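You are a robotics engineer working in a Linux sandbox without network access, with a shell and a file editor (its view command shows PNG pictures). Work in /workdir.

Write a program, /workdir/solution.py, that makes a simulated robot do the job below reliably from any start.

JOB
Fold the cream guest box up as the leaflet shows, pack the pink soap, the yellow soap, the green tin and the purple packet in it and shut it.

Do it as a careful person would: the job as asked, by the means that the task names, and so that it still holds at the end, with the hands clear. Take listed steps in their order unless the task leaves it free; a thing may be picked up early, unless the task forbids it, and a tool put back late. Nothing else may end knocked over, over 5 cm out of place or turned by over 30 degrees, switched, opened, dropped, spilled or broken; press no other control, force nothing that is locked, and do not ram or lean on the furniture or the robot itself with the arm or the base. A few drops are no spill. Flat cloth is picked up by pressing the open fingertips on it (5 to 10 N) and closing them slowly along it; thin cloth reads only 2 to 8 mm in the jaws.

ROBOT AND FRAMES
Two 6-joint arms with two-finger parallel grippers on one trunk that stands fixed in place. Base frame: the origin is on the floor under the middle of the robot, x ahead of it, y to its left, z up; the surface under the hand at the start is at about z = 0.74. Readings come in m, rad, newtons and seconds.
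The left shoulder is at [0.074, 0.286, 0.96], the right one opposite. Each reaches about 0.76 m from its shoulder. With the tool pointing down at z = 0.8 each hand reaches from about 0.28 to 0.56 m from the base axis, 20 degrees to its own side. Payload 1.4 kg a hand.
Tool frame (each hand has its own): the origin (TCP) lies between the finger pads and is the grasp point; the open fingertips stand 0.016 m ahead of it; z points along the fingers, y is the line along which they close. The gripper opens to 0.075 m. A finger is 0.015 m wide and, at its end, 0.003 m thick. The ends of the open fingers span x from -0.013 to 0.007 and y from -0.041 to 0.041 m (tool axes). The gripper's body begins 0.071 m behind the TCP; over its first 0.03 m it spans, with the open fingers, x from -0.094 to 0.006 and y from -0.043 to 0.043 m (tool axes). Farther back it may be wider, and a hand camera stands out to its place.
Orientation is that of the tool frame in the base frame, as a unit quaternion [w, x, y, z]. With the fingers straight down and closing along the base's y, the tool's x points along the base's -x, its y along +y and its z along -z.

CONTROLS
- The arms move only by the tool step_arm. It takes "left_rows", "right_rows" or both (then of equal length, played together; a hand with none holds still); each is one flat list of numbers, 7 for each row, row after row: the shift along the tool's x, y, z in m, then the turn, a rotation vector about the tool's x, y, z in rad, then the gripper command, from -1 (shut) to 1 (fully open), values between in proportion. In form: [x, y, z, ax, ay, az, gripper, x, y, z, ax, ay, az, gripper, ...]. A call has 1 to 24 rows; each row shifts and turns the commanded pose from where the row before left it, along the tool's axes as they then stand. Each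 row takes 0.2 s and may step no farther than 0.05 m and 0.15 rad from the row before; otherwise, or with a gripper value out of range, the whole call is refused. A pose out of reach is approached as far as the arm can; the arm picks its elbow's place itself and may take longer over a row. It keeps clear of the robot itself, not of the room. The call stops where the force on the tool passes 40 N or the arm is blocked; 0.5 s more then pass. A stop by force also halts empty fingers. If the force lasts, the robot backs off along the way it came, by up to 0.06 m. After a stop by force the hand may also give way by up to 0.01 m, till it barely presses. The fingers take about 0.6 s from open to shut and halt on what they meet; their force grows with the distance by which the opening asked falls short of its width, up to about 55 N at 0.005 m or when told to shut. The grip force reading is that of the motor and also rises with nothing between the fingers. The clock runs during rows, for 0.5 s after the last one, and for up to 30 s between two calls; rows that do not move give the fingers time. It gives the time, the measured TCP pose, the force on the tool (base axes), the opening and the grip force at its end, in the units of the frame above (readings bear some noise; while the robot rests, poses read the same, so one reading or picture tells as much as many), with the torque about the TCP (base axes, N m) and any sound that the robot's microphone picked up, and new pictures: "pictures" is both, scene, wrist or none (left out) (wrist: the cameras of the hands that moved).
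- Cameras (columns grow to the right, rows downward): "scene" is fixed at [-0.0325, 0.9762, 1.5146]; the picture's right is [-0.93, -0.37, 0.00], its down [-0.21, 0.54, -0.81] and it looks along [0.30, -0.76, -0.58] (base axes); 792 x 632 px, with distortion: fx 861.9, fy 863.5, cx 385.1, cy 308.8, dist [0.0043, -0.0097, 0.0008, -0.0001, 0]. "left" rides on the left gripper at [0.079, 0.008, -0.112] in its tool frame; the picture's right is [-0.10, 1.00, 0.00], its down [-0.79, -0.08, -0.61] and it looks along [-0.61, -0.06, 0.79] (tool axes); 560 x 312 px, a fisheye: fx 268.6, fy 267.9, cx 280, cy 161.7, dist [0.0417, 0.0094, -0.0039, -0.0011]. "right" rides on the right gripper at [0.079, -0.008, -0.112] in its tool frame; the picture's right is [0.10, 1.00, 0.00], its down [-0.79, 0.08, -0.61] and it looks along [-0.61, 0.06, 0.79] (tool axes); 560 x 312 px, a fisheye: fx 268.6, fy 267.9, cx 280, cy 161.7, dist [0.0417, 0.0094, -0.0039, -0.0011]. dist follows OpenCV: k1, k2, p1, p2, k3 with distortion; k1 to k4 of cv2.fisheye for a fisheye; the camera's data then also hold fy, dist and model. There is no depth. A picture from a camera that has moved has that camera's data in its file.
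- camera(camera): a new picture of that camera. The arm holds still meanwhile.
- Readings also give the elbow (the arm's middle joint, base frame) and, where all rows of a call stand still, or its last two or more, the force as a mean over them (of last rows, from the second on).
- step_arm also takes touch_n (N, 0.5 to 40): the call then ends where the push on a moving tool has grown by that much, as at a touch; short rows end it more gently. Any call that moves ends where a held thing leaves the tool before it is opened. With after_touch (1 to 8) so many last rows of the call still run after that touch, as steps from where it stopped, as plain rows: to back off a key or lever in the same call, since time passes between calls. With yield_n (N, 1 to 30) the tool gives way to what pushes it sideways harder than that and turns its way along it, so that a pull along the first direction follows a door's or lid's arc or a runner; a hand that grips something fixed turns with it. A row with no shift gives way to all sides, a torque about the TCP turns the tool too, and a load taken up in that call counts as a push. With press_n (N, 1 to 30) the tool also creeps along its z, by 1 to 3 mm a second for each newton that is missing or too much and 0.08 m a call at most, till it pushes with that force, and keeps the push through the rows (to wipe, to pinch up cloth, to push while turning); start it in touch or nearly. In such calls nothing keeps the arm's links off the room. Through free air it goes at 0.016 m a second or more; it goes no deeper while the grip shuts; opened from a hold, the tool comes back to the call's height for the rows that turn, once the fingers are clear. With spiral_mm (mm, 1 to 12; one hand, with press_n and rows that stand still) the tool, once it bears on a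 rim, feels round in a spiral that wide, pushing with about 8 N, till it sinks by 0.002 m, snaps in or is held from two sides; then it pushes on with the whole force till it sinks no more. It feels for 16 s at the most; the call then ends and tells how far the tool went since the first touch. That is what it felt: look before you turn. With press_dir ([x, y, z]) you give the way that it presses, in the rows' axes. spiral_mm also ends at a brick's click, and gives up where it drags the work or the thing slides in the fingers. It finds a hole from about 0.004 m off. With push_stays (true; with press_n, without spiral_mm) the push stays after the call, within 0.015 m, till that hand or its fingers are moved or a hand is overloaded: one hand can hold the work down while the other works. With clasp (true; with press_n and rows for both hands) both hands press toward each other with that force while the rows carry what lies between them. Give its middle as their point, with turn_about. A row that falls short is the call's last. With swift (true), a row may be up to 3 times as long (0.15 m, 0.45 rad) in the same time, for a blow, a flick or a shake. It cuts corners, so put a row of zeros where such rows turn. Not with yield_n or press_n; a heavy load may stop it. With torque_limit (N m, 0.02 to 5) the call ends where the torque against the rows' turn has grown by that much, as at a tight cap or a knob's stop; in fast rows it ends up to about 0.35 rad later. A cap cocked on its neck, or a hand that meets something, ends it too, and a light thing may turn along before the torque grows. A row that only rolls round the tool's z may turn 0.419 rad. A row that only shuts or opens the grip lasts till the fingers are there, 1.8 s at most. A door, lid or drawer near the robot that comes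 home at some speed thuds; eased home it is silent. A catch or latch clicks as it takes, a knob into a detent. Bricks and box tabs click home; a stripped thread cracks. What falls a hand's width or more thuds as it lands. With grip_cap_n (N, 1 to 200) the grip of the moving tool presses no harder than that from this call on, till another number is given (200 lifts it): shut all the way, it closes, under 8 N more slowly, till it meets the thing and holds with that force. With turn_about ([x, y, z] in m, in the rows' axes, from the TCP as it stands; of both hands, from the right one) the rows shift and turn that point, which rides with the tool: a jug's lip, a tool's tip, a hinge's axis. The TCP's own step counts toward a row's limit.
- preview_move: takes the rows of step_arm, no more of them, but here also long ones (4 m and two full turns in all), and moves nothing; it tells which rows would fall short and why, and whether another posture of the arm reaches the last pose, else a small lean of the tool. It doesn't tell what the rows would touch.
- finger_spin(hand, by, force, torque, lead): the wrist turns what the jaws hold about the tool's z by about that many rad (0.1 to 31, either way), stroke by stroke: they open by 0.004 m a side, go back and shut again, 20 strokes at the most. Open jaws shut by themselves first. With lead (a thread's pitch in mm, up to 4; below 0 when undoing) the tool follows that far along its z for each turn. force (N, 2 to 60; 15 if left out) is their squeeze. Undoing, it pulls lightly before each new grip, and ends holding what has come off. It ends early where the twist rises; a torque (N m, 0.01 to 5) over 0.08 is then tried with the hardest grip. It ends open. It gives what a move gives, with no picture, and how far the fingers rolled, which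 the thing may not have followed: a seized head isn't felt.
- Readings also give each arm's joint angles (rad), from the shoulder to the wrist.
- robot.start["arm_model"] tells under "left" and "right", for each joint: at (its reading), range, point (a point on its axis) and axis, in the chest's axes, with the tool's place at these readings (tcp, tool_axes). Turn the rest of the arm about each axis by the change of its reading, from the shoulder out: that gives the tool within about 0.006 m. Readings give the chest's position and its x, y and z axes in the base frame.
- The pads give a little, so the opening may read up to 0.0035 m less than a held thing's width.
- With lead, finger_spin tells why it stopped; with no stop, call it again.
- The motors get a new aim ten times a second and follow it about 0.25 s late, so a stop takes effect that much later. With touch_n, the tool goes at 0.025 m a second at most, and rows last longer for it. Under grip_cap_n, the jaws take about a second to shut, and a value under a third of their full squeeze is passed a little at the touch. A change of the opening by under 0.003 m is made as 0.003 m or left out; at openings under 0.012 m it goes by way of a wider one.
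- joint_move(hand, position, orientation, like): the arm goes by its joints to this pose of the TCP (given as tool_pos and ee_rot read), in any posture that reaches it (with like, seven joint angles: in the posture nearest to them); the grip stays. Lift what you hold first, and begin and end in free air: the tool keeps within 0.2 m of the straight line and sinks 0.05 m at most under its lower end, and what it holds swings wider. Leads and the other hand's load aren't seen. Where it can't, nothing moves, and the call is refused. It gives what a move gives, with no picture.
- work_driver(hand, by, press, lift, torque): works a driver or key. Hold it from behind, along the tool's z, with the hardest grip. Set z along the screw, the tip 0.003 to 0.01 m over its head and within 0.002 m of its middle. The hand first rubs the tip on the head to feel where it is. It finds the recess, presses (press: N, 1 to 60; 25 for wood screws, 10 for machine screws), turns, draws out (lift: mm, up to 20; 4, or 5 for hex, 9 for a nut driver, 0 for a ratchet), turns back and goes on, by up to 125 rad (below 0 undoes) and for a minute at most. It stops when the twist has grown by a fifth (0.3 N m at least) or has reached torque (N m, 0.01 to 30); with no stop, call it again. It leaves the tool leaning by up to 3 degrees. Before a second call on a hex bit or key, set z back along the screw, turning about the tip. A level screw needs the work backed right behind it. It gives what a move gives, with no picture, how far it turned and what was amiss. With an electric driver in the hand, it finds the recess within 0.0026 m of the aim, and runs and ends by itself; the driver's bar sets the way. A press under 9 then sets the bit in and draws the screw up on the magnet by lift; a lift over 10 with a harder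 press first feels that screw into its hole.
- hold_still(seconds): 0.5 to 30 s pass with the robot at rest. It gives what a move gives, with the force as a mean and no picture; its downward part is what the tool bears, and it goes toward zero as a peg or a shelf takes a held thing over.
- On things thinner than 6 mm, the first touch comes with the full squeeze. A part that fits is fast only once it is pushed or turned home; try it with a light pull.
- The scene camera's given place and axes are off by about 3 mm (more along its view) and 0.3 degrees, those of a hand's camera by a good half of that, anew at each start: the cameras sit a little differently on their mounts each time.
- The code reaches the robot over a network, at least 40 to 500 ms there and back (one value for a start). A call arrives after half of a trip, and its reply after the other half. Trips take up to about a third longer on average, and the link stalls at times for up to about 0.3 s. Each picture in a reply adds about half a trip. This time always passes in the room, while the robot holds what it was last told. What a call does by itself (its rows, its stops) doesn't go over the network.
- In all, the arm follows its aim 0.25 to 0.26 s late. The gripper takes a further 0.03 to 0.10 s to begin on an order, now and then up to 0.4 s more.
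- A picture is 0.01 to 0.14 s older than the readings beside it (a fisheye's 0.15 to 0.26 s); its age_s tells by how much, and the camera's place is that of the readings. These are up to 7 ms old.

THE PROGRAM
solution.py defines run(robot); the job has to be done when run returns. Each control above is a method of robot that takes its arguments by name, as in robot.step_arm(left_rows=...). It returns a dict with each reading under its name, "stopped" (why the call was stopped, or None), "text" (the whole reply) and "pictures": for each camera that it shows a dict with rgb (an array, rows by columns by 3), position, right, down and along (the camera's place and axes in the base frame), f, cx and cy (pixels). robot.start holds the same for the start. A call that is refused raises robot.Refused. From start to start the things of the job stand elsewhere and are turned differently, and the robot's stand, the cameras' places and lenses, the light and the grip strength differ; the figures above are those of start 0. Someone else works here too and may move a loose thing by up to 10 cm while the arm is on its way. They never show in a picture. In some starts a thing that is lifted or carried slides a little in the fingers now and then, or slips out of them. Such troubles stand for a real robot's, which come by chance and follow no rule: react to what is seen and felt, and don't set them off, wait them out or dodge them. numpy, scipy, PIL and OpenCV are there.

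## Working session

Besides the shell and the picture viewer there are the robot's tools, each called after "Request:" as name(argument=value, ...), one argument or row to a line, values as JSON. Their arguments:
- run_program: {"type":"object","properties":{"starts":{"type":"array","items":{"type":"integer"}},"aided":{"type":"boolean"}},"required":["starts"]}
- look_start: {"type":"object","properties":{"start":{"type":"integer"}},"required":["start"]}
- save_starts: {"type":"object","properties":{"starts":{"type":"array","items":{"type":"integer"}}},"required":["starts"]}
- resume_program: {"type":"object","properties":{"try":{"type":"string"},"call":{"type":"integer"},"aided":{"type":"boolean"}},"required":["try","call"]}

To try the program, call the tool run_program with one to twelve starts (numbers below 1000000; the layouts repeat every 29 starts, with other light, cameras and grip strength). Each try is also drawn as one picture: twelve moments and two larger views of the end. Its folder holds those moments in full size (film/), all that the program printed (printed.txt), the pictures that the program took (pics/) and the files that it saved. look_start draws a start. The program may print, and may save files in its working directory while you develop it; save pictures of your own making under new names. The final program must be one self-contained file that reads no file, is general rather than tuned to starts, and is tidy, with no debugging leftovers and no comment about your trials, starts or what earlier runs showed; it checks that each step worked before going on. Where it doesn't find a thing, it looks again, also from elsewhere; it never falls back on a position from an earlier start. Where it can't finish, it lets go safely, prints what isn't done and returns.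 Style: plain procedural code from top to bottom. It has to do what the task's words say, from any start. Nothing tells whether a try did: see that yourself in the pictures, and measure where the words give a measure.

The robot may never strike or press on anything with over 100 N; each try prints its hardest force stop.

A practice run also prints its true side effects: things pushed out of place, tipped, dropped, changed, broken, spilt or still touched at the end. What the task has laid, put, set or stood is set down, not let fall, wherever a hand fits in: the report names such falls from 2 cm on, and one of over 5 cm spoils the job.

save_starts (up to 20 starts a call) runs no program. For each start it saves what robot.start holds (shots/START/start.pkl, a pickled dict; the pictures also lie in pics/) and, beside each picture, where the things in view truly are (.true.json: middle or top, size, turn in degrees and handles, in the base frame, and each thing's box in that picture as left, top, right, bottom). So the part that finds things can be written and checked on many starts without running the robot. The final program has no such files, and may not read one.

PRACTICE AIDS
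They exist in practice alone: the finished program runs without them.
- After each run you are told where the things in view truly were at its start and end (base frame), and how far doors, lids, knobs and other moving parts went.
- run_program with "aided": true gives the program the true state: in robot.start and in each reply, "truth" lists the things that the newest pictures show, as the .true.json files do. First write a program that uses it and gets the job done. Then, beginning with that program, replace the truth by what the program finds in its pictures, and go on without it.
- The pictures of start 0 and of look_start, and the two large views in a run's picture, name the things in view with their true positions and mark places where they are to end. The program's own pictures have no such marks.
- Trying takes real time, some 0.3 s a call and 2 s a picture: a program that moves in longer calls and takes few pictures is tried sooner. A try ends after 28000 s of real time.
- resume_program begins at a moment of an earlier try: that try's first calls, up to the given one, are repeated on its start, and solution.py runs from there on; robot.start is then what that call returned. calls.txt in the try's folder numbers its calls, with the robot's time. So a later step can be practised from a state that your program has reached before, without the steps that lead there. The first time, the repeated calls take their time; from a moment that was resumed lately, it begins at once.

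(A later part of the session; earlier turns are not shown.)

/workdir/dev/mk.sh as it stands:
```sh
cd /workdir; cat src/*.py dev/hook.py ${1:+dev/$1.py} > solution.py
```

```bash
cd /workdir && export OMP_NUM_THREADS=1 OPENBLAS_NUM_THREADS=1 && sh dev/mk.sh x8 && cat dev/hook.py && cat dev/lk.py dev/lk2.py dev/sum.sh dev/fl.sh
```

```text
# ======================= practice hooks (not part of the final program) =======================
import pickle, sys, time, os, traceback
np.set_printoptions(precision=1, suppress=True, linewidth=200)
D = dict(T={}, old={}, gauge=None, n=0, fresh=set())
SHORT = {'left side': 'LS', 'right side': 'RS', 'left front ear': 'lfe', 'right front ear': 'rfe', 'left back ear': 'lbe', 'right back ear': 'rbe', 'front wall': 'FW', 'wall top': 'WT', 'inner wall': 'IW', 'back wall': 'BW', 'lid': 'LID', 'left lid wing': 'lw', 'right lid wing': 'rw', 'lid flap': 'fl'}
def log(*a):
    with open('log.txt', 'a') as f: f.write(' '.join(map(str, (f"{job.reading['time_s']:.0f}",) + a)) + '\n')
def print(*a): log('PRINT', *a)
def note(r):
    for t in r.get('truth', []): n = t['name'].replace('cream guest box ', ''); D['T'][n] = t; D['fresh'].add(n)
def fmt(v, n=0): return ','.join(f'{x:.{n}f}' for x in v)
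def true_pose():
    b = D['T'].get('cream guest box')
    if not b: return None
    t = np.r_[np.array(b['centre'][:2]) * 1e3, b['yaw']]
    if D['gauge'] is None: return t
    e0, t0 = D['gauge']; return np.r_[from_box(into_box([t[0], t[1], 0], t0), e0)[:2], t[2] - t0[2] + e0[2]]
def pose_err():
    t = true_pose()
    return np.zeros(3) if t is None else np.r_[into_box([t[0], t[1], 0], box.pose)[:2], wrapped(t[2] - box.pose[2])]
def changed():
    out = []
    for k, v in SHORT.items():
        if k in D['T'] and abs(D['T'][k]['now'] - D['old'].get(k, 0)) > 1.4: D['old'][k] = D['T'][k]['now']; out.append(f"{v}={D['old'][k]:.0f}")
    return ' '.join(out)
class Spy:
    def __init__(s, r): s.r = r; s.start = r.start; s.Refused = getattr(r, 'Refused', KeyError); s.calls = 0; note(r.start)
    def __getattr__(s, name):
        def call(**k):
            try: r = getattr(s.r, name)(**k)
            except s.Refused as e: log('   !! refused', name, str(e)[:150]); raise
            note(r); s.calls += 1
            if name in ('step_arm', 'joint_move'):
                extra = [l.replace('out of reach, approached as far as the arm can', 'OOR')[:160] for l in r['text'].split('\n') if l and not l.startswith(('time_s', 'left_', 'right_', 'chest', 'stops so')) and 'joints allow' not in l]
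                if extra: log('   !!', name[0], [e.replace('; the commanded pose is now the measured one', '') for e in extra])
            return r
        return call
_move_together = move_together
def move_together(paths, **k):
    _move_together(paths, **k)
    f = sys._getframe(1)
    if f.f_code.co_name == 'move': f = f.f_back
    if f.f_code.co_name in ('travel', 'rise'):
        for h in paths:
            with open('track.txt', 'a') as o: o.write(f"{h[0] == 'r':d} " + ' '.join(f'{x:.4f}' for x in np.r_[job.reading['time_s'], arms[h].q, arms[h].heading, link_angles(h, *read_pose(h)) - arms[h].q]) + '\n')
        return
    e = pose_err(); r = job.reading
    log('.', f.f_code.co_name[:9], *[f"{h[0]}:{fmt(measured_tip(h), 1)} F{fmt(np.array(r[h + '_wrist_force']) @ rot_z(box.pose[2]))} g{read_gap(h):.1f}/{r[h + '_gripper_force']:.0f}" for h in paths], 'box' + fmt(e) if abs(e).max() > 2 else '', changed())
_take_view = take_view; VIEWS = []
def take_view(c):
    v = _take_view(c); VIEWS.append({k: x for k, x in v.items() if k != 'edges'}); del VIEWS[:-4]; return v
_fit_box = fit_box
def fit_box(*a, **k):
    r = _fit_box(*a, **k); D['views'] = [{n: x for n, x in v.items() if n != 'edges'} for v in a[0]]; D['q'] = D.get('q', '') + f'{r.found:.0f}/{r.share:.2f}/{min(r.lead, 99):.0f} '; return r
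_look = look
def look(hand, *choices, earlier=()):
    loose = [k for s in choices for k in s[0]]
    before = box.pose.copy(), dict(box.folds); D['fresh'] = set(); D['q'] = ''
    try: _look(hand, *choices, earlier=earlier)
    finally:
        D['n'] += 1; T = {k: D['T'][k]['now'] for k in SHORT if k in D['fresh']}
        pickle.dump(dict(views=D['views'], before=before, loose=choices, after=(box.pose, box.folds), true=(true_pose(), T), known={k: D['T'][k]['now'] for k in SHORT if k in D['T']}), open(f"look{D['n']:02d}.pkl", 'wb'))
        log(f"LOOK{D['n']}", fmt(box.pose), 'e' + fmt(pose_err(), 1), D['q'], *[f"{SHORT[k]}={box.folds[k]:.0f}" + (f"({T[k]:.0f})" if k in T else '') for k in SHORT if k in loose or k in T and abs(T[k] - box.folds[k]) > 5])
_fit_arm = fit_arm
def fit_arm(h, s):
    r = _fit_arm(h, s); D['cal' + h] = f"{h[0]} n{len(s)} res{r:.2f}"; return r
_calibrate = calibrate
def calibrate(n):
    _calibrate(n); D['gauge'] = None; t = true_pose()
    if t is not None: D['gauge'] = box.pose.copy(), t
    log('CAL', D.get('calleft'), D.get('calright'), *[fmt(arms[h].errors[11:14], 1) for h in HANDS])
_survey_table = survey_table
def survey_table():
    _survey_table(); pickle.dump((VIEWS, box.pose, room.clearance), open('survey.pkl', 'wb')); log('SURVEY', room.near_edge, room.far_side.min())
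_choose_first_side = choose_first_side
def choose_first_side():
    r = _choose_first_side(); log('PLAN', fmt(box.pose), '->', fmt(r[0]), r[1].name, r[1].heading, 'work', fmt(room.work_place)); return r
_find_in_view = find_in_view
def find_in_view(v, name):
    r = _find_in_view(v, name); t = D['T'].get(name); D['m'] = D.get('m', 0) + 1; e = ''
    if t and r and D['gauge']: e = 'e' + fmt(from_box(into_box(np.array(t['centre']) * 1e3 - TABLE, D['gauge'][1]), D['gauge'][0]) - r[0] * [1, 1, 0]) + f" yaw{r[1]}({t['yaw']:.0f}) tilt{t.get('tilt')}"
    pickle.dump(({k: x for k, x in v.items() if k != 'edges'}, name, r, t), open(f"find{D['m']:02d}.pkl", 'wb'))
    log(f"FIND{D['m']}", name[:4], r and fmt(into_box(r[0], box.pose)[:2]), e); return r
def mark(name):
    pickle.dump((arms, box, room, D, {k: v for k, v in vars(job).items() if k not in ('robot', 'reading')}), open(f'state_{name}.pkl', 'wb')); log('MARK', name, 'call', job.robot.calls)
def restore(folder, name):
    a, b, r, d, j = pickle.load(open(f'/workdir/runs/{folder}/state_{name}.pkl', 'rb'))
    for h in HANDS: vars(arms[h]).update(vars(a[h]))
    vars(box).update(vars(b)); vars(room).update(vars(r)); D.update(d); vars(job).update(j)
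    job.robot.calls = int([l for l in open(f'/workdir/runs/{folder}/log.txt') if f'MARK {name} ' in l][0].split()[-1])
def _marked(f):
    def g(*a): mark(f.__name__ + ('R' if a == (1,) and f.__name__ == 'fold_wing' else '')); return f(*a)
    g.__name__ = f.__name__
    return g
for _n in ('fold_side', 'fold_ears', 'fold_front', 'fold_wing', 'fold_lid', 'fold_back_wall', 'fold_lid_flap', 'pack_things', 'shut_lid', 'lock_front', 'tuck_flap'):
    if _n in globals(): globals()[_n] = _marked(globals()[_n])
def prepare(robot):
    if robot.start.get('time_s', 1) == 0 and 'arm_model' in robot.start: return set_up(robot)
    job.robot, job.reading = robot, robot.start
    if 'left_tool_pos' not in robot.start: job.reading = robot.hold_still(seconds=.5)
_run = globals().get('run')
def run(robot):
    robot = Spy(robot)
    try:
        if "main" in globals() and robot.start.get('time_s', 1) != 0: prepare(robot); main()
        else: _run(robot)
    except Exception: log('ERR', repr(sys.exc_info()[1]), [(f.name, f.lineno) for f in traceback.extract_tb(sys.exc_info()[2])][::-1])
    log('END cpu', round(time.process_time()), changed())
def auto_restore():
    import glob
    best = []
    for f in glob.glob('/workdir/runs/*/log.txt'):
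        if f.split('/')[-2] < '067' or os.path.dirname(f) == os.getcwd(): continue
        seen = set()
        for l in open(f).readlines()[::-1]:
            w = l.split()
            if len(w) > 2 and w[1] == 'MARK' and w[2] not in seen:
                seen.add(w[2]); p = os.path.dirname(f) + f'/state_{w[2]}.pkl'
                if abs(float(w[0]) - job.robot.start['time_s']) < 25 and os.path.exists(p):
                    a = pickle.load(open(p, 'rb'))[0]
                    best.append((abs(float(w[0]) - job.robot.start['time_s']) + sum(np.linalg.norm(a[h].command[0] - read_pose(h)[0]) for h in HANDS) / 20, f.split('/')[-2], w[2], int(w[-1])))
    _, folder, name, calls = min(best); restore(folder, name); job.robot.calls = calls; log('RESUMED', folder, name); return name
_match_stance = match_stance
def match_stance(views, thing, place):
    r = _match_stance(views, thing, place); D['st'] = D.get('st', 0) + 1
    pickle.dump(([{n: x for n, x in v.items() if n != 'edges'} for v in views], thing, place), open(f"stance{D['st']}.pkl", 'wb'))
    log('STANCE', thing.hue, f'{r[0]:.2f}', fmt(r[1][:2]), r[2]); return r
import sys,glob,re
for f in sorted(sum([glob.glob(f'/workdir/runs/{r}*/log.txt') for r in sys.argv[1:]],[])):
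    S={'FW':0,'WT':0,'IW':0}; on=False; out=[]
    def st(): return f"{S['FW']}/{S['WT']}/{S['IW']}"
    for l in open(f):
        w=l.split()
        if w[1].startswith('LOOK') or w[1]=='MARK':
            if on: print(f.split('/')[-2].replace('start',''),*out); on=False
            if w[1:3]==['MARK','lock_front']: on=True; out=[st()]; n=0; last=None
            continue
        if w[1]=='.':
            prev=st()
            for k,v in re.findall(r'\b(FW|WT|IW)=(-?\d+)',l): S[k]=int(v)
            if on and w[3].startswith('r:'):
                z=float(w[3].split(',')[2]); g=w[5][1:]
                if w[2]=='lock_fron':
                    n+=1
                    if n==1: out+=['|',prev,f'z{lz:.0f}']
                    if n in(1,4): out+=['|',st(),f'z{z:.0f}']+(['g'+g] if n==4 else [])
                if w[2]=='slide_tab' and last!='slide_tab': out+=['| slide']
                last=w[2]; lz=z
        if on and 'click' in l and 'CLICK' not in out: out+=['CLICK']
        if on and 'PRINT' in l: out+=[' '.join(w[5:9])]
import sys,glob,re
for f in sorted(sum([glob.glob(f'/workdir/runs/{r}*/log.txt') for r in sys.argv[1:]],[])):
    S={'FW':0,'WT':0,'IW':0}; out=[]
    for l in open(f):
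        w=l.split()
        if w[1].startswith('LOOK') or w[1] in('MARK','END'):
            if out: print(f.split('/')[-2].replace('start',''),*out); out=[]
            continue
        if w[1]=='.':
            for k,v in re.findall(r'\b(FW|WT|IW)=(-?\d+)',l): S[k]=int(v)
            if w[2]=='slide_tab' and 'CLICK' not in out[:-1]:
                n=len([o for o in out if o!='CLICK'])
                out+=[f"{S['WT']}/{S['IW']}z{float(w[3].split(',')[2]):.0f}g{float(w[5][1:].split('/')[0]):.0f}"]
        if 'click' in l and 'CLICK' not in out: out+=['CLICK']
for d in runs/$1_*; do echo "== ${d#runs/} $(grep MARK $d/log.txt | awk '{printf "%s@%s/%s ", substr($3,1,6),$1,$5}')"; grep -E 'PRINT|ERR|refused' $d/log.txt | sed 's/PRINT //; s/ was stopped//; s/not between the fingers/nbf/; s/folding the box, //; s/packing it, //' | cut -c1-${2:-110} | uniq -c -f1 | tail -n ${3:-8}; done
#!/bin/sh
# sh dev/fl.sh folder from-pattern lines width : compact log
awk -v p="$2" '$0 ~ p {g=1} g' runs/$1/log.txt | sed 's/the force on the tool passed its limit at/FORCE/; s/(the readings are from after the stop)//; s/the arm would meet the other arm/MEET/; s/the held thing left the tool/LEFT/; s/[lr][fb]e=[0-9]* *//g; s/[LR]S=[0-9]* *//g; s/stopped in row/row/' | cut -c1-${4:-130} | head -${3:-40}
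```

Request:
resume_program(
  try="081_start189",
  call=292,
  aided=true,
)

```text
start 189: the program ran to its end; ended at 761 s after 115 calls; force stops 0; side effects: none; picture: runs/082_start189/film.png
truly, at the start (base frame, m): cream guest box middle [0.442, 0.07, 0.741], turned 33.0 degrees; pink soap middle [0.506, -0.255, 0.756], turned 87.0 degrees; cream guest box inside top [0.441, 0.071, 0.743], turned 33.0 degrees; yellow soap middle [0.51, -0.171, 0.756], turned 87.0 degrees; green tin middle [0.43, -0.251, 0.755], turned 87.0 degrees; purple packet middle [0.434, -0.167, 0.756], turned 87.0 degrees; cherry wood tray middle [0.47, -0.211, 0.746], turned 87.0 degrees; cream guest box left back ear middle [0.307, 0.085, 0.741], turned to 0.0 degrees (shut 90.0, open 0.0); cream guest box left side middle [0.352, 0.012, 0.741], turned to 0.0 degrees (shut 90.0, open 0.0); cream guest box left lid wing middle [0.269, 0.161, 0.741], turned to 0.0 degrees (shut 90.0, open 0.0); cream guest box left front ear middle [0.399, -0.061, 0.741], turned to -0.0 degrees (shut 90.0, open 0.0); cream guest box back wall middle [0.395, 0.142, 0.741], turned to -0.0 degrees (shut 90.0, open 0.0); cream guest box lid middle [0.352, 0.211, 0.741], turned to 0.0 degrees (shut 90.0, open 0.0); cream guest box front wall middle [0.488, -0.003, 0.741], turned to -0.0 degrees (shut 90.0, open 0.0); cream guest box wall top middle [0.5, -0.023, 0.741], turned to -0.0 degrees (shut 90.0, open 0.0); cream guest box inner wall middle [0.513, -0.041, 0.741], turned to 0.0 degrees (shut 90.0, open 0.0)
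truly, at the end (base frame, m): cream guest box middle [0.374, 0.148, 0.741], turned 3.0 degrees; pink soap middle [0.506, -0.255, 0.756], turned 87.0 degrees; cream guest box inside top [0.374, 0.15, 0.743], turned 3.0 degrees; yellow soap middle [0.51, -0.171, 0.756], turned 87.0 degrees; green tin middle [0.43, -0.251, 0.755], turned 87.0 degrees; purple packet middle [0.434, -0.167, 0.756], turned 87.0 degrees; cream guest box wall top middle [0.378, 0.085, 0.781], turned to 86.2 degrees (shut 90.0, open 0.0); cream guest box inner wall middle [0.378, 0.089, 0.762], turned to 92.8 degrees (shut 90.0, open 0.0); cream guest box front wall middle [0.378, 0.081, 0.761], turned to 89.2 degrees (shut 90.0, open 0.0); cream guest box left front ear middle [0.315, 0.081, 0.761], turned to 89.5 degrees (shut 90.0, open 0.0); cream guest box lid middle [0.364, 0.315, 0.742], turned to -0.0 degrees (shut 90.0, open 0.0); cream guest box back wall middle [0.369, 0.234, 0.742], turned to 0.0 degrees (shut 90.0, open 0.0); cream guest box left side middle [0.287, 0.143, 0.761], turned to 88.7 degrees (shut 90.0, open 0.0); cream guest box right back ear middle [0.435, 0.216, 0.761], turned to 87.1 degrees (shut 90.0, open 0.0); cream guest box left back ear middle [0.306, 0.209, 0.761], turned to 87.0 degrees (shut 90.0, open 0.0); cream guest box right side middle [0.461, 0.153, 0.761], turned to 88.7 degrees (shut 90.0, open 0.0)
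truly, parts that move: cream guest box left back ear turns from 90 (shut) to 0 (open) degrees: 0 at the start, -10.5 to 146.3 on the way, 87 at the end; cream guest box left side turns from 90 (shut) to 0 (open) degrees: 0 at the start, 0 to 141 on the way, 88.7 at the end; cream guest box left lid wing turns from 90 (shut) to 0 (open) degrees: 0 at the start, 0 to 0 on the way, 0 at the end; cream guest box left front ear turns from 90 (shut) to 0 (open) degrees: -0 at the start, -10.2 to 146.6 on the way, 89.5 at the end; cream guest box back wall turns from 90 (shut) to 0 (open) degrees: -0 at the start, -0.2 to 0.4 on the way, 0 at the end; cream guest box lid turns from 90 (shut) to 0 (open) degrees: 0 at the start, 0 to 0.1 on the way, -0 at the end; cream guest box front wall turns from 90 (shut) to 0 (open) degrees: -0 at the start, -1.5 to 90.3 on the way, 89.2 at the end; cream guest box wall top turns from 90 (shut) to 0 (open) degrees: -0 at the start, -0.2 to 98.4 on the way, 86.2 at the end
```

```bash
cd /workdir && python3 dev/lk.py 082; python3 dev/lk2.py 082; sh dev/sum.sh 082; tail -30 runs/082_start189/log.txt | cut -c1-200
```

```text
082_189 36/40/2 | 88/98/57 z16 | 88/96/48 z4 | 88/75/95 z4 g15.5/17 | slide CLICK
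082_189 70/108z16g14 70/110z16g9 70/110z17g9 70/110z17g9 70/102z5g14 70/102z7g14 70/110z7g9 70/110z8g9 70/110z8g9 70/108z5g14 70/103z7g14 70/109z7g9 70/109z8g9 70/109z8g9 70/109z4g14 70/102z7g14 70/109z7g9 70/109z8g9 70/109z8g9 70/108z4g14 70/103z6g14 72/108z7g9 72/108z8g9 72/108z8g9 74/104z5g14 74/104z14g14 74/104z15g9 74/104z15g9 74/104z16g9 78/101z5g14 CLICK
== 082_start189 fold_f@564/293 lock_f@648/345 
      1 760 ERR AttributeError("'types.SimpleNamespace' object has no attribute 'folding_place'") [('pin_base', 1709),
700 . slide_tab r:-13.3,-63.6,6.9 F-1,-1,-3 g13.7/2  IW=103
702 . slide_tab r:-13.6,-65.0,7.2 F1,3,-0 g8.6/38  IW=109
704 . slide_tab r:-13.7,-64.5,7.8 F-0,-1,6 g8.6/39  
706 . slide_tab r:-13.7,-64.0,8.0 F-1,-1,13 g8.6/39  
708 . slide_tab r:-13.1,-66.3,4.4 F0,0,1 g13.7/0  
709 . slide_tab r:-13.5,-63.5,7.1 F-0,0,-3 g14.0/2  IW=102
712 . slide_tab r:-13.7,-65.9,7.4 F-1,0,0 g8.6/38  IW=109
714 . slide_tab r:-13.8,-64.9,7.9 F-1,-0,7 g8.6/39  
715 . slide_tab r:-14.1,-64.5,8.4 F-0,1,13 g8.6/38  
717 . slide_tab r:-14.5,-65.7,4.1 F-2,-3,0 g13.7/0  IW=108
719 . slide_tab r:-13.7,-63.5,6.0 F1,-0,-4 g13.7/1  IW=103
721 . slide_tab r:-14.1,-65.3,7.0 F-0,-1,-1 g8.6/38  WT=72 IW=108
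723 . slide_tab r:-14.1,-64.7,7.7 F-0,-1,8 g8.6/37  
725 . slide_tab r:-14.2,-64.4,7.9 F-2,-2,14 g8.6/38  
727 . slide_tab r:-12.1,-66.8,5.2 F2,3,-0 g13.7/0  WT=74 IW=104
728 . slide_tab r:-12.8,-63.3,14.2 F2,1,-1 g13.7/0  
731 . slide_tab r:-12.6,-65.5,14.8 F-0,-0,-0 g8.6/35  
733 . slide_tab r:-12.4,-64.8,15.3 F-1,-1,9 g8.6/36  
734 . slide_tab r:-13.2,-64.2,15.8 F0,-2,18 g8.6/36  
736 . slide_tab r:-12.6,-66.5,4.8 F1,3,1 g13.7/0  WT=78 IW=101
738 . lock_fron r:-13.6,-65.5,4.8 F-0,0,-1 g23.8/0  
739 . lock_fron r:-12.1,-62.1,61.6 F-4,-5,-0 g23.8/0  
741    !! s ['heard: click, click']
744 . press_wal r:-11.7,-59.6,44.3 F-1,-2,19 g0.0/44  WT=85 IW=94
746 . press_wal r:-10.1,-62.0,84.5 F0,1,-1 g0.0/44  
749 . unpin l:-29.9,18.1,5.2 F0,-0,6 g13.7/0  
753 . unpin l:-24.3,20.4,18.9 F1,1,-1 g15.8/0  
760 LOOK27 379,145,4 e-1.8,0.5,-0.2 564/0.78/99 
760 ERR AttributeError("'types.SimpleNamespace' object has no attribute 'folding_place'") [('pin_base', 1709), ('main', 2469), ('run', 2442)]
760 END cpu 14 
```

```bash
cd /workdir && diff src_081/65_place.py src/65_place.py; grep -n "folding_place" src/*.py src_081/*.py; sed -n '/^def slide_tabs_in/,/^def press_wall_top/p' src_079/70_fold.py; sed -n '/^def lock_front/,/^def fold_front/p' src_079/70_fold.py;  sed -n '/^def slide_tabs_in/,/^def press_wall_top/p' src_081/70_fold.py
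```

```text
src/65_place.py:58:    room.work_place = room.folding_place = min(places, key=cost)
src/70_fold.py:262:        x, y, _ = room.folding_place
src/80_pack.py:298:    x, y, _ = room.folding_place
src_081/65_place.py:58:    room.work_place = room.folding_place = min(places, key=cost)
src_081/70_fold.py:266:        x, y, _ = room.folding_place
src_081/80_pack.py:298:    x, y, _ = room.folding_place
def slide_tabs_in():
    """Grip the double wall lightly and slide down it, so that the inner pad takes the inner wall along."""
    move('right', astride(14, 18), WAIT, speed=5)
    arms['right'].squeeze = True
    move('right', astride(9, 18), *[WAIT] * 7, grip_cap_n=11)
    move('right', astride(9, 12, 8), WAIT, speed=3)
    move('right', astride(9, 8, 12), WAIT, WAIT, speed=3)
    arms['right'].squeeze = False
    move('right', to(gap=14, push=(0, 0, -8)), WAIT, WAIT, to(push=NO_PUSH), grip_cap_n=200)


def press_wall_top():
def lock_front():
    """Fold the inner wall down inside, close the fingers on the double wall and get its tabs into the slots."""
    wall, top, inner = (box.folds[name] for name in LOCKED_FRONT)
    if top + inner > 75:
        push_front_by_its_face(wall)
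    else:
        push_front_by_inner_wall(wall, top, inner)
        press_inner_wall_down()
    arms['right'].finger = 0
    for gap, height in ((32, 14), (25, 12), (19, 11), (14, 10)):
        move('right', astride(gap, height, 5), WAIT, WAIT)
        if read_gap('right') > gap + 7:
            raise InterruptedError('the double wall did not close')
    for _ in range(2):
        if not job.clicks:
            slide_tabs_in()
    move('right', to(gap=24, push=NO_PUSH), WAIT, WAIT)
    move('right', to((FRONT_X, -63, 62)), speed=20)
    press_wall_top()


def fold_front():
def slide_tabs_in(force):
    """Grip the double wall lightly and slide down it, so that the inner pad takes the inner wall along."""
    move('right', astride(14, 18), WAIT, speed=5)
    move('right', astride(14, 33 - measured_tip('right')[2]), WAIT, speed=5)
    arms['right'].squeeze = True
    move('right', astride(9, 18), *[WAIT] * 7, grip_cap_n=11)
    if read_gap('right') > 12:      # the tabs stick on the base
        move('right', *[WAIT] * 8, grip_cap_n=36)
    elif not job.clicks:
        move('right', astride(9, 12, 8), WAIT, astride(9, 8, force), WAIT, WAIT, WAIT, WAIT, speed=3)
        move('right', to(push=(0, 0, -10)))
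    arms['right'].squeeze = False
    move('right', to(gap=14, push=(0, 0, -8)), WAIT, WAIT, to(push=NO_PUSH), grip_cap_n=200)


def press_wall_top():
```

```bash
cd /workdir && cat src/20_move.py
```

```text
# ---------------------------------------------------------------------------------- moving

FINGERTIP = np.array([2.0, 0, 16])
NO_PUSH = (0, 0, 0)
WAIT = {}


def to(p=None, R=None, gap=None, push=None):
    """A waypoint in the box frame: fingertip, attitude, opening, force to exert. What is left out stays."""
    values = dict(p=p, R=R, gap=gap, push=push)
    return {name: np.array(value, float) for name, value in values.items() if value is not None}


def take_reading(reply):
    job.reading = reply
    job.clicks += reply['text'].partition('heard:')[2].count('click')


def hold_still(seconds):
    take_reading(job.robot.hold_still(seconds=seconds))


def read_pose(hand):
    w, x, y, z = job.reading[hand + '_ee_rot']
    return 1e3 * np.array(job.reading[hand + '_tool_pos']) - TABLE, Rotation.from_quat([x, y, z, w]).as_matrix()


def read_gap(hand):
    return 1e3 * job.reading[hand + '_gripper_width']


def link_angles(hand, p, R):
    """The angles of the links while the motors read this tool pose."""
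    near = np.array(job.reading[hand + '_joint angles'])[JOINTS]
    return inverse(arms[hand].nominal, p, R, near)[0] + arms[hand].give


def sag(chain, q):
    """How far the arm's own weight turns each link beyond its motor."""
    _, R, points, axes = forward(chain, q)
    centres = np.array([(points[1] + points[2]) / 2, (points[2] + points[3]) / 2, points[3], points[4],
                        points[5] + 30 * R[:, 2]])
    lever = np.array([LINK_WEIGHT[max(j - 1, 0):] @ (centres[max(j - 1, 0):] - points[j]) for j in range(6)])
    return FLEX * (lever[:, 0] * axes[:, 1] - lever[:, 1] * axes[:, 0])


def set_up(robot):
    job.robot, job.reading, job.clicks = robot, robot.start, 0
    box.pose, box.folds = np.zeros(3), dict.fromkeys(PANELS, 0.0)
    room.scene_camera, room.things, room.far_side = {}, {}, np.full(len(CELL_Y), CELL_X[-1])
    room.shelf_margin = 22
    for hand, arm in arms.items():
        arm.nominal = arm.chain = nominal_chain(robot.start, hand)
        arm.errors, arm.give, arm.heading = np.zeros(17), np.zeros(6), np.zeros(6)
        p, R = arm.command = read_pose(hand)
        arm.give = sag(arm.nominal, link_angles(hand, p, R))
        arm.q = link_angles(hand, p, R)
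        arm.gap, arm.push, arm.finger, arm.pinning = read_gap(hand), np.zeros(3), 0, None
        arm.squeeze = arm.astray = False
        camera = camera_of(robot.start['pictures'][hand])
        arm.mount = R.T @ (camera['p'] - p), R.T @ camera['R']


def from_box(points, pose):
    return np.asarray(points) @ rot_z(pose[2]).T + [pose[0], pose[1], 0]


def into_box(points, pose):
    return (np.asarray(points) - [pose[0], pose[1], 0]) @ rot_z(pose[2])


def guided_point(hand, gap):
    """The point that waypoints lead: between the fingertips, or the tip of finger -1 or 1."""
    return FINGERTIP + [0, arms[hand].finger * gap / 2, 0]


def tip_at(hand, q, gap):
    p, R = forward(arms[hand].chain, q)[:2]
    return into_box(p + R @ guided_point(hand, gap), box.pose), rot_z(-box.pose[2]) @ R


def aimed_tip(hand):
    return tip_at(hand, arms[hand].q, arms[hand].gap)


def measured_tip(hand):
    return tip_at(hand, link_angles(hand, *read_pose(hand)), read_gap(hand))[0]


def posture(hand, p, R, gap, near, pose):
    """Joint angles and their margin for a waypoint, with the box at this pose."""
    R = rot_z(pose[2]) @ R
    return inverse(arms[hand].chain, from_box(p, pose) - R @ guided_point(hand, gap), R, near)


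def best_posture(hand, p, R, gap, pose):
    tries = [posture(hand, p, R, gap, MID_POSTURE + [0, 0, 0, 0, 0, roll], pose) for roll in (-1.2, 1.2)]
    return max(tries, key=lambda found: found[1])


def can_hold(hand, p, R, pose):
    """Whether the arm reaches a waypoint with ease, clear of its shelf and of what stands behind the box."""
    arm = arms[hand]
    q, margin = best_posture(hand, p, R, 30, pose)
    if margin < 0.1:
        return False
    as_read, truly = (np.vstack(arm_parts(chain, q, 30)[:-1]) for chain in (arm.nominal, arm.chain))
    return (shelf_clearance(as_read) > room.shelf_margin and shelf_clearance(truly) > 6
            and (truly @ [1, 0, -0.5, 1] < np.interp(truly[:, 1], CELL_Y, room.far_side)).all())


def grip_value(hand):
    return -1.0 if arms[hand].squeeze else float(np.clip(arms[hand].gap / 37.5 - 1, -1, 1))


def motor_row(hand, p, R, gap, push):
    """What to tell the motors so that the soft arm reaches a waypoint and pushes as asked."""
    arm = arms[hand]
    q, margin = posture(hand, p, R, gap, arm.q, box.pose)
    if margin < -0.2:
        raise InterruptedError('out of reach')
    arm.heading = np.clip(arm.heading + (q - arm.q) / 0.004, -1, 1)
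    arm.q, arm.gap, arm.push = q, float(gap), push
    _, _, points, axes = forward(arm.chain, q)
    torque = np.cross(axes, from_box(p, box.pose) - points) @ (rot_z(box.pose[2]) @ push)
    arm.give = sag(arm.nominal, q) - FLEX * torque - PLAY * arm.heading
    motors = q - arm.give + torque / STIFFNESS + LAG * arm.heading
    aim = forward(arm.nominal, np.clip(motors, *(arm.nominal['limits'] + [0.07, -0.07]).T))
    return aim[0], aim[1], grip_value(hand)


def rows_needed(start, end, speed, turn):
    change = (end['push'] - start['push']) @ start['R']
    angle = np.degrees(np.linalg.norm(rotation_vector(start['R'].T @ end['R'])))
    return int(np.ceil(max(1, np.linalg.norm(end['p'] - start['p']) / speed,
                           angle / turn + 0.6 * np.linalg.norm(change[:2]),
                           np.linalg.norm(change / [2.5, 2.5, 6]))))


def plan_rows(paths, speed, turn):
    now = {hand: to(*aimed_tip(hand), arms[hand].gap, arms[hand].push) for hand in paths}
    rows = {hand: [] for hand in paths}
    for k in range(max(map(len, paths.values()))):
        goal = {hand: {**now[hand], **path[min(k, len(path) - 1)]} for hand, path in paths.items()}
        count = max(rows_needed(now[hand], goal[hand], speed, turn) for hand in paths)
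        for hand in paths:
            start, end = now[hand], goal[hand]
            twist = rotation_vector(start['R'].T @ end['R'])
            for s in np.arange(1, count + 1) / count:
                p, gap, push = (start[name] * (1 - s) + end[name] * s for name in ('p', 'gap', 'push'))
                rows[hand].append(motor_row(hand, p, start['R'] @ rotation(twist * s), gap, push))
        now = goal
    return list(zip(*rows.values()))


def play_rows(hands, rows, options):
    """Send one call's worth of rows and return how many of them are done."""
    numbers = {hand + '_rows': [] for hand in hands}
    sources, done = [], 0
    while len(sources) < 24 and done < len(rows):
        steps = []
        for hand, (p, R, _) in zip(hands, rows[done]):
            p0, R0 = arms[hand].command
            steps.append(np.r_[R0.T @ (p - p0), rotation_vector(R0.T @ R)])
        excess = max(1, *[max(np.linalg.norm(s[:3]) / 49, np.linalg.norm(s[3:]) / 0.149) for s in steps])
        for hand, step, row in zip(hands, np.array(steps) / excess, rows[done]):
            p0, R0 = arms[hand].command
            arms[hand].command = p0 + R0 @ step[:3], R0 @ rotation(step[3:])
            numbers[hand + '_rows'] += [*map(float, step[:3] / 1e3), *map(float, step[3:]), row[2]]
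        sources.append(done)
        done += excess == 1
    take_reading(job.robot.step_arm(**numbers, **options))
    text = job.reading['text']
    for hand in hands:
        arms[hand].astray |= f'{hand} hand out of reach' in text
    if "would meet the robot's body" in text:
        room.shelf_margin = min(room.shelf_margin + 6, 34)
    stop = job.reading['stopped']
    if stop and 'left the tool' in text:    # as card does all the time, while it folds
        if 'stopped in row ' in text:
            done = max(1, sources[int(text.split('stopped in row ')[1].split()[0]) - 1])
        take_up_after_stop({hand: row[:2] for hand, row in zip(hands, rows[min(done, len(rows) - 1)])})
    elif stop:
        take_up_after_stop({hand: read_pose(hand) for hand in hands})
        raise InterruptedError(stop.split(';')[0])
    return done


def set_command(hand, pose):
    """Tell the robot outright which pose the motors are to aim at; tell whether it took the order."""
    x, y, z, w = Rotation.from_matrix(pose[1]).as_quat()
    try:
        take_reading(job.robot.joint_move(hand=hand, position=((pose[0] + TABLE) / 1e3).tolist(),
                                          orientation=[w, x, y, z], like=list(job.reading[hand + '_joint angles'])))
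    except job.robot.Refused:
        arms[hand].astray = True
        return False
    arms[hand].astray = bool(job.reading['stopped'])
    arms[hand].command = read_pose(hand) if arms[hand].astray else pose
    return not arms[hand].astray


def take_up_after_stop(moving):
    """A stop makes both hands slack: give the resting one its command again, and the moving ones these poses."""
    poses = {**{hand: arms[hand].command for hand in HANDS if hand not in moving}, **moving}
    for _ in range(3):
        for hand in HANDS:
            arms[hand].command = read_pose(hand)
        if all([set_command(hand, pose) for hand, pose in poses.items()]):
            return


def start_afresh(hand):
    """Plan from where the hand really is."""
    arm = arms[hand]
    arm.q, arm.gap, arm.push = link_angles(hand, *read_pose(hand)), read_gap(hand), np.zeros(3)


def move_together(paths, speed=36, turn=7.5, **options):
    """Lead hands through their waypoints, by speed and turn a row. A stop raises InterruptedError."""
    try:
        rows = plan_rows(paths, speed, turn)
        while rows:
            rows = rows[play_rows(list(paths), rows, options):]
    except InterruptedError:
        for hand in paths:
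            start_afresh(hand)
        raise


def move(hand, *path, **options):
    move_together({hand: path}, **options)


def rise(hand, height):
    x, y, z = aimed_tip(hand)[0]
    if z < height - 1:
        move(hand, to(push=NO_PUSH), to([x, y, height]))


def catch_up(hand, tolerance):
    """Friction leaves the hand short of its aim: lead it on, level, till it is there."""
    goal = aimed_tip(hand)[0]
    for _ in range(3):
        missing = (goal - measured_tip(hand)) * [1, 1, 0]
        if np.linalg.norm(missing) < tolerance:
            return
        move(hand, to(aimed_tip(hand)[0] + missing), WAIT, speed=10)


def travel(hand, p, R, gap):
    """Go straight to a waypoint in free air, rolling the wrist the way that its range allows."""
    drift = abs(link_angles(hand, *read_pose(hand)) - arms[hand].q).max()
    if (arms[hand].astray or drift > 0.025) and set_command(hand, read_pose(hand)):
        start_afresh(hand)
    start, q_start = aimed_tip(hand)[0], arms[hand].q
    q_end = best_posture(hand, p, R, gap, box.pose)[0]
    between = [to(start * (1 - s) + np.array(p) * s, tip_at(hand, q_start * (1 - s) + q_end * s, gap)[1], gap)
               for s in (0.25, 0.5, 0.75)]
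    move(hand, *between, to(p, R, gap))
    if arms[hand].astray:
        set_command(hand, arms[hand].command)


def let_go(hand):
    """Stop pushing, open a little and draw the fingers back along their length."""
    arms[hand].finger, arms[hand].squeeze = 0, False
    for _ in range(3):
        p, R = aimed_tip(hand)
        try:
            return move(hand, to(push=NO_PUSH), to(gap=min(75, read_gap(hand) + 14)), WAIT, WAIT, to(p - 50 * R[:, 2]),
                        speed=12, grip_cap_n=200)
        except InterruptedError as reason:
            print(f'the {hand} hand is caught: {reason}')


def carefully(hand, step, *details):
    """Carry out a step; if the hand is stopped on the way, take it back so that the step can be tried again."""
    try:
        step(*details)
    except InterruptedError as reason:
        print(f'{step.__name__} was stopped: {reason}')
        let_go(hand)
        return False
    return True
```

```bash
cd /workdir && grep RESUMED runs/082_start189/log.txt; python3 dev/lk.py 074 075 076 077 078 080 081 | cut -c1-150
```

```text
564 RESUMED 080_start189 fold_front
075_154 32/40/2 | 91/98/56 z14 | 88/96/48 z5 | 88/71/102 z6 g13.6/4 | slide CLICK
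075_167 29/39/6 | 89/98/57 z14 | 89/97/50 z3 | 89/74/96 z4 g15.5/7 | slide
075_167 51/56/58 | 90/72/75 z16 | 87/72/74 z4 | 88/72/101 z5 g14.6/2 | slide CLICK
075_170 31/39/6 | 87/98/59 z13 | 87/95/50 z4 | 89/74/96 z5 g15.6/10 | slide stopped in row 2
075_170 51/56/58 | 89/72/77 z13 | 86/68/74 z4 | 89/76/103 z5 g13.6/0 | slide CLICK
075_171 35/35/8 | 88/97/54 z19 | 88/95/49 z4 | 88/71/102 z4 g13.3/3 | slide CLICK
075_172 30/38/8 | 88/97/59 z14 | 88/95/47 z4 | 89/70/104 z4 g15.2/0 | slide CLICK
075_174 29/39/6 | 88/98/58 z16 | 88/96/48 z4 | 88/73/97 z5 g15.0/8 | slide
075_174 51/55/59 | 90/71/76 z16 | 86/69/76 z4 | 88/73/97 z5 g15.1/11 | slide CLICK
075_175 33/37/7 | 88/98/59 z8 | 88/96/48 z3 stopped in row 2 again: stopped in row
075_175 49/54/35 | 90/89/55 z17 | 87/87/58 z9 | 90/70/103 z4 g13.3/13 | slide CLICK stopped in row 2
075_176 31/39/5 | 88/98/51 z19 | 88/96/46 z4 | 88/74/97 z4 g14.8/6 | slide CLICK
075_177 35/40/2 | 91/98/55 z15 | 88/96/47 z5 | 90/70/108 z5 g14.0/0 | slide CLICK
075_178 37/37/2 | 91/98/55 z15 | 88/96/45 z4 | 89/78/101 z4 g13.6/0 | slide CLICK
075_179 32/35/8 | 88/98/58 z11 | 88/96/47 z3 | 88/70/106 z3 g14.3/0 | slide
075_179 52/56/64 | 90/57/84 z20 | 87/63/80 z3 | 89/70/104 z3 g12.7/5 | slide CLICK
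075_180 30/39/5 | 88/97/59 z4 | 88/97/50 z4 | 88/77/90 z3 g16.7/21 | slide
075_180 50/55/61 | 90/70/74 z16 | 86/66/74 z3 | 90/70/106 z4 g14.3/0 | slide CLICK
076_170 32/38/7 | 88/98/58 z17 | 88/98/50 z4 | 88/74/96 z6 g15.3/10 | slide
076_170 51/56/58 | 89/72/75 z13 | 86/72/75 z5 | 88/71/101 z6 g13.9/3 | slide CLICK
076_171 31/39/4 | 88/98/53 z16 | 88/98/46 z11 | 88/75/93 z9 g15.5/21 | slide CLICK
076_172 27/40/5 | 88/98/56 z15 | 88/95/48 z4 | 88/71/104 z4 g14.0/0 | slide CLICK
076_178 36/40/2 | 88/98/53 z17 | 88/96/47 z3 | 89/76/92 z4 g16.7/20 | slide
076_178 51/56/59 | 91/72/75 z15 | 87/70/75 z3 | 88/75/96 z4 g15.3/12 | slide
076_178 52/57/63 | 88/69/82 z11 | 87/67/78 z3 | 88/72/100 z4 g13.9/6 | slide CLICK
076_180 34/37/7 | 88/98/50 z19 | 88/96/48 z5 | 88/76/92 z4 g16.5/15 | slide
076_180 50/55/59 | 90/74/76 z12 | 87/70/76 z5 | 88/70/101 z4 g14.3/2 | slide CLICK
076_181 29/40/5 | 88/98/58 z16 | 88/96/50 z5 | 88/72/100 z6 g14.4/2 | slide CLICK
076_182 31/40/5 | 90/98/55 z14 | 88/96/48 z5 | 89/70/104 z5 g12.9/7 | slide CLICK
076_183 32/38/2 | 91/98/55 z12 | 88/96/49 z4 | 88/72/100 z6 g14.4/2 | slide CLICK
076_184 33/38/5 | 91/98/57 z15 | 88/96/49 z4 | 89/70/105 z4 g14.1/0 | slide
076_184 53/54/64 | 89/68/79 z14 | 86/61/81 z3 | 89/70/101 z4 g14.1/5 | slide CLICK
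076_185 33/39/6 | 88/98/53 z17 | 88/94/49 z3 | 88/71/104 z3 g14.4/0 | slide CLICK
076_186 30/38/8 | 89/98/55 z18 | 88/95/47 z3 | 88/76/92 z4 g16.3/19 | slide CLICK
078_187 33/39/6 | 88/97/59 z3 | 88/96/48 z2 | 88/77/91 z2 g16.5/23 | slide
078_187 50/55/58 | 90/72/75 z15 | 86/69/75 z2 | 88/73/98 z3 g14.6/8 | slide CLICK
078_189 36/40/2 | 88/98/58 z15 | 88/96/48 z3 | 88/78/101 z4 g13.7/0 | slide CLICK
078_190 31/37/8 | 88/98/54 z15 | 88/98/46 z7 | 88/76/93 z4 g16.0/20 | slide CLICK
078_191 29/39/8 | 88/98/59 z16 | 88/96/49 z4 | 90/74/93 z4 g16.3/19 | slide CLICK
078_193 34/39/4 | 89/98/53 z18 | 88/96/48 z4 | 88/72/101 z6 g14.3/3 | slide CLICK
078_194 33/38/4 | 88/98/59 z12 | 88/96/48 z3 | 88/78/101 z3 g13.6/0 | slide CLICK
078_195 31/39/3 | 88/98/58 z16 | 88/96/48 z4 | 88/72/101 z4 g14.1/2 | slide CLICK
078_196 35/40/2 | 86/92/56 z19 | 86/95/48 z2 | 88/71/103 z3 g13.2/3 | slide CLICK
078_197 30/37/8 | 90/98/55 z15 | 88/95/47 z4 | 89/72/100 z5 g14.6/3 | slide CLICK
078_199 30/37/8 | 91/98/55 z16 | 88/96/47 z4 | 88/72/100 z6 g14.6/3 | slide CLICK
078_201 35/39/4 | 87/98/56 z15 | 87/96/46 z4 | 89/71/102 z4 g13.7/5 | slide CLICK
078_202 33/37/6 | 88/98/59 z9 | 88/95/48 z3 | 88/71/105 z3 g14.5/0 | slide CLICK
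080_187 31/38/6 | 88/98/59 z7 | 88/95/51 z2 | 88/75/94 z2 g15.7/12 | slide
080_187 51/55/58 | 89/72/73 z13 | 81/32/97 z8 the double wall did
080_187 52/20/71 | 90/46/101 z12 | 86/44/98 z2 | 90/49/121 z2 g14.3/5 | slide
080_187 46/29/71 | 90/48/96 z16 | 86/45/96 z2 | 90/52/120 z2 g13.5/3 | slide
080_187 48/29/71 | 88/46/102 z13 | 86/44/98 z3 | 90/48/121 z2 g14.3/6 | slide
080_187 49/29/71 | 89/49/98 z14 | 86/45/96 z3 | 90/48/121 z2 g14.6/6 | slide
080_187 49/29/71 | 90/48/99 z14 | 86/44/97 z2 | 90/52/120 z2 g13.2/2 | slide stopped in row 2 again: the tabs of
080_187 52/29/71 | 90/47/95 z17 | 86/44/94 z2 | 89/50/120 z2 g14.3/6 | slide
080_187 50/29/71 | 88/45/100 z11 | 86/43/95 z2 stopped in row 2
080_187 61/32/76 | 89/46/98 z14 | 87/39/106 z2 | 90/52/120 z2 g13.8/2 | slide
080_187 48/29/71 | 90/47/95 z17 | 86/44/95 z2 | 89/52/120 z2 g13.5/2 | slide
080_187 47/29/71 | 90/48/96 z15 | 86/44/94 z2 | 90/52/120 z2 g13.5/2 | slide
080_187 47/29/71 | 90/47/101 z10 | 86/44/98 z2 | 90/49/121 z2 g14.3/6 | slide
080_187 49/29/71 | 90/48/96 z16 | 85/43/94 z2 | 90/48/120 z2 g15.1/7 | slide
080_187 49/29/71 | 89/48/96 z16 | 86/45/96 z2 | 90/52/120 z2 g13.2/3 | slide again: the tabs of
080_187 49/29/71 | 90/48/98 z15 | 86/45/96 z3 | 90/52/120 z2 g13.5/3 | slide
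080_187 49/29/71 | 90/46/100 z11 | 86/44/98 z4 | 90/51/120 z2 g13.5/3 | slide
080_187 47/29/71 | 89/48/96 z15 | 85/43/93 z2 | 90/49/121 z2 g14.3/4 | slide
080_187 48/29/71 | 90/48/98 z16 | 87/45/98 z4 | 90/49/121 z2 g14.3/6 | slide
080_187 50/29/71 | 89/47/98 z11 | 85/44/94 z2 | 90/52/120 z2 g13.2/2 | slide
080_187 48/29/71 | 89/48/96 z16 | 86/44/96 z3 | 90/52/120 z2 g13.2/2 | slide
080_187 48/29/71 | 90/48/98 z11 | 86/44/95 z3 | 90/49/121 z2 g14.3/6 | slide
080_189 36/33/12 | 88/98/58 z14 | 88/96/47 z4 | 90/70/108 z5 g14.0/0 | slide
080_189 52/56/64 | 90/69/77 z16 | 86/66/77 z4 | 90/69/104 z5 g13.0/11 | slide CLICK
080_190 29/38/6 | 88/98/58 z16 | 88/96/50 z4 | 88/75/95 z5 g15.7/11 | slide
080_190 51/55/57 | 90/74/74 z16 | 86/71/74 z4 | 88/74/97 z4 g14.8/8 | slide
080_190 52/55/62 | 90/70/76 z16 | 86/66/76 z4 | 90/74/104 z5 g14.0/0 | slide CLICK
080_191 32/40/3 | 88/98/58 z15 | 88/95/50 z4 | 89/73/97 z4 g15.1/10 | slide CLICK
081_170 33/38/4 | 91/98/55 z14 | 88/96/48 z5 | 89/70/106 z6 g14.3/0 | slide CLICK
081_178 35/38/2 | 88/98/58 z14 | 88/96/48 z3 | 89/73/97 z4 g15.3/11 | slide stopped in row 2
081_178 51/57/62 | 91/69/77 z15 | 86/67/77 z3 | 88/72/100 z4 g14.3/5 | slide stopped in row 9
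081_178 52/56/63 | 90/68/77 z15 | 86/65/77 z3 | 88/72/100 z3 g14.3/9 | slide CLICK
081_180 34/40/2 | 88/96/61 z14 | 88/96/51 z3 | 88/75/94 z4 g16.1/15 | slide stopped in row 7
081_184 34/38/5 | 87/98/59 z17 | 87/95/49 z3 | 90/70/108 z4 g14.1/0 | slide CLICK
081_187 33/36/9 | 88/97/60 z8 | 88/94/48 z3 | 88/74/96 z3 g15.4/11 | slide stopped in row 8
081_187 90/70/108 | 88/68/80 z13 | 86/64/77 z2 stopped in row 3 is caught: stopped in
081_187 52/44/63 | 90/65/77 z17 | 86/63/77 z2 | 89/70/103 z3 g13.2/3 | slide CLICK
081_189 34/37/8 | 88/98/58 z14 | 88/96/47 z4 | 88/72/100 z5 g14.4/3 | slide stopped in row 9
081_189 90/70/108 | 90/67/78 z16 | 86/65/76 z4 | 89/72/100 z4 g14.0/4 | slide CLICK
081_190 34/37/2 | 90/98/55 z12 | 88/95/48 z2 | 90/75/93 z3 g16.4/20 | slide CLICK
081_208 32/37/9 | 91/98/48 z19 | 88/95/46 z4 | 89/71/105 z5 g14.4/0 | slide CLICK
081_217 30/39/4 | 88/98/59 z6 | 88/95/48 z2 | 88/75/95 z2 g15.7/10 | slide CLICK
081_221 31/37/6 | 88/98/54 z14 | 88/96/46 z9 | 88/70/106 z4 g14.5/0 | slide CLICK
081_227 35/39/2 | 87/95/63 z16 | 87/95/51 z3 | 89/74/96 z3 g15.5/10 | slide CLICK
081_229 34/38/5 | 88/98/58 z13 | 88/96/47 z4 | 88/73/98 z4 g14.6/8 | slide CLICK
```

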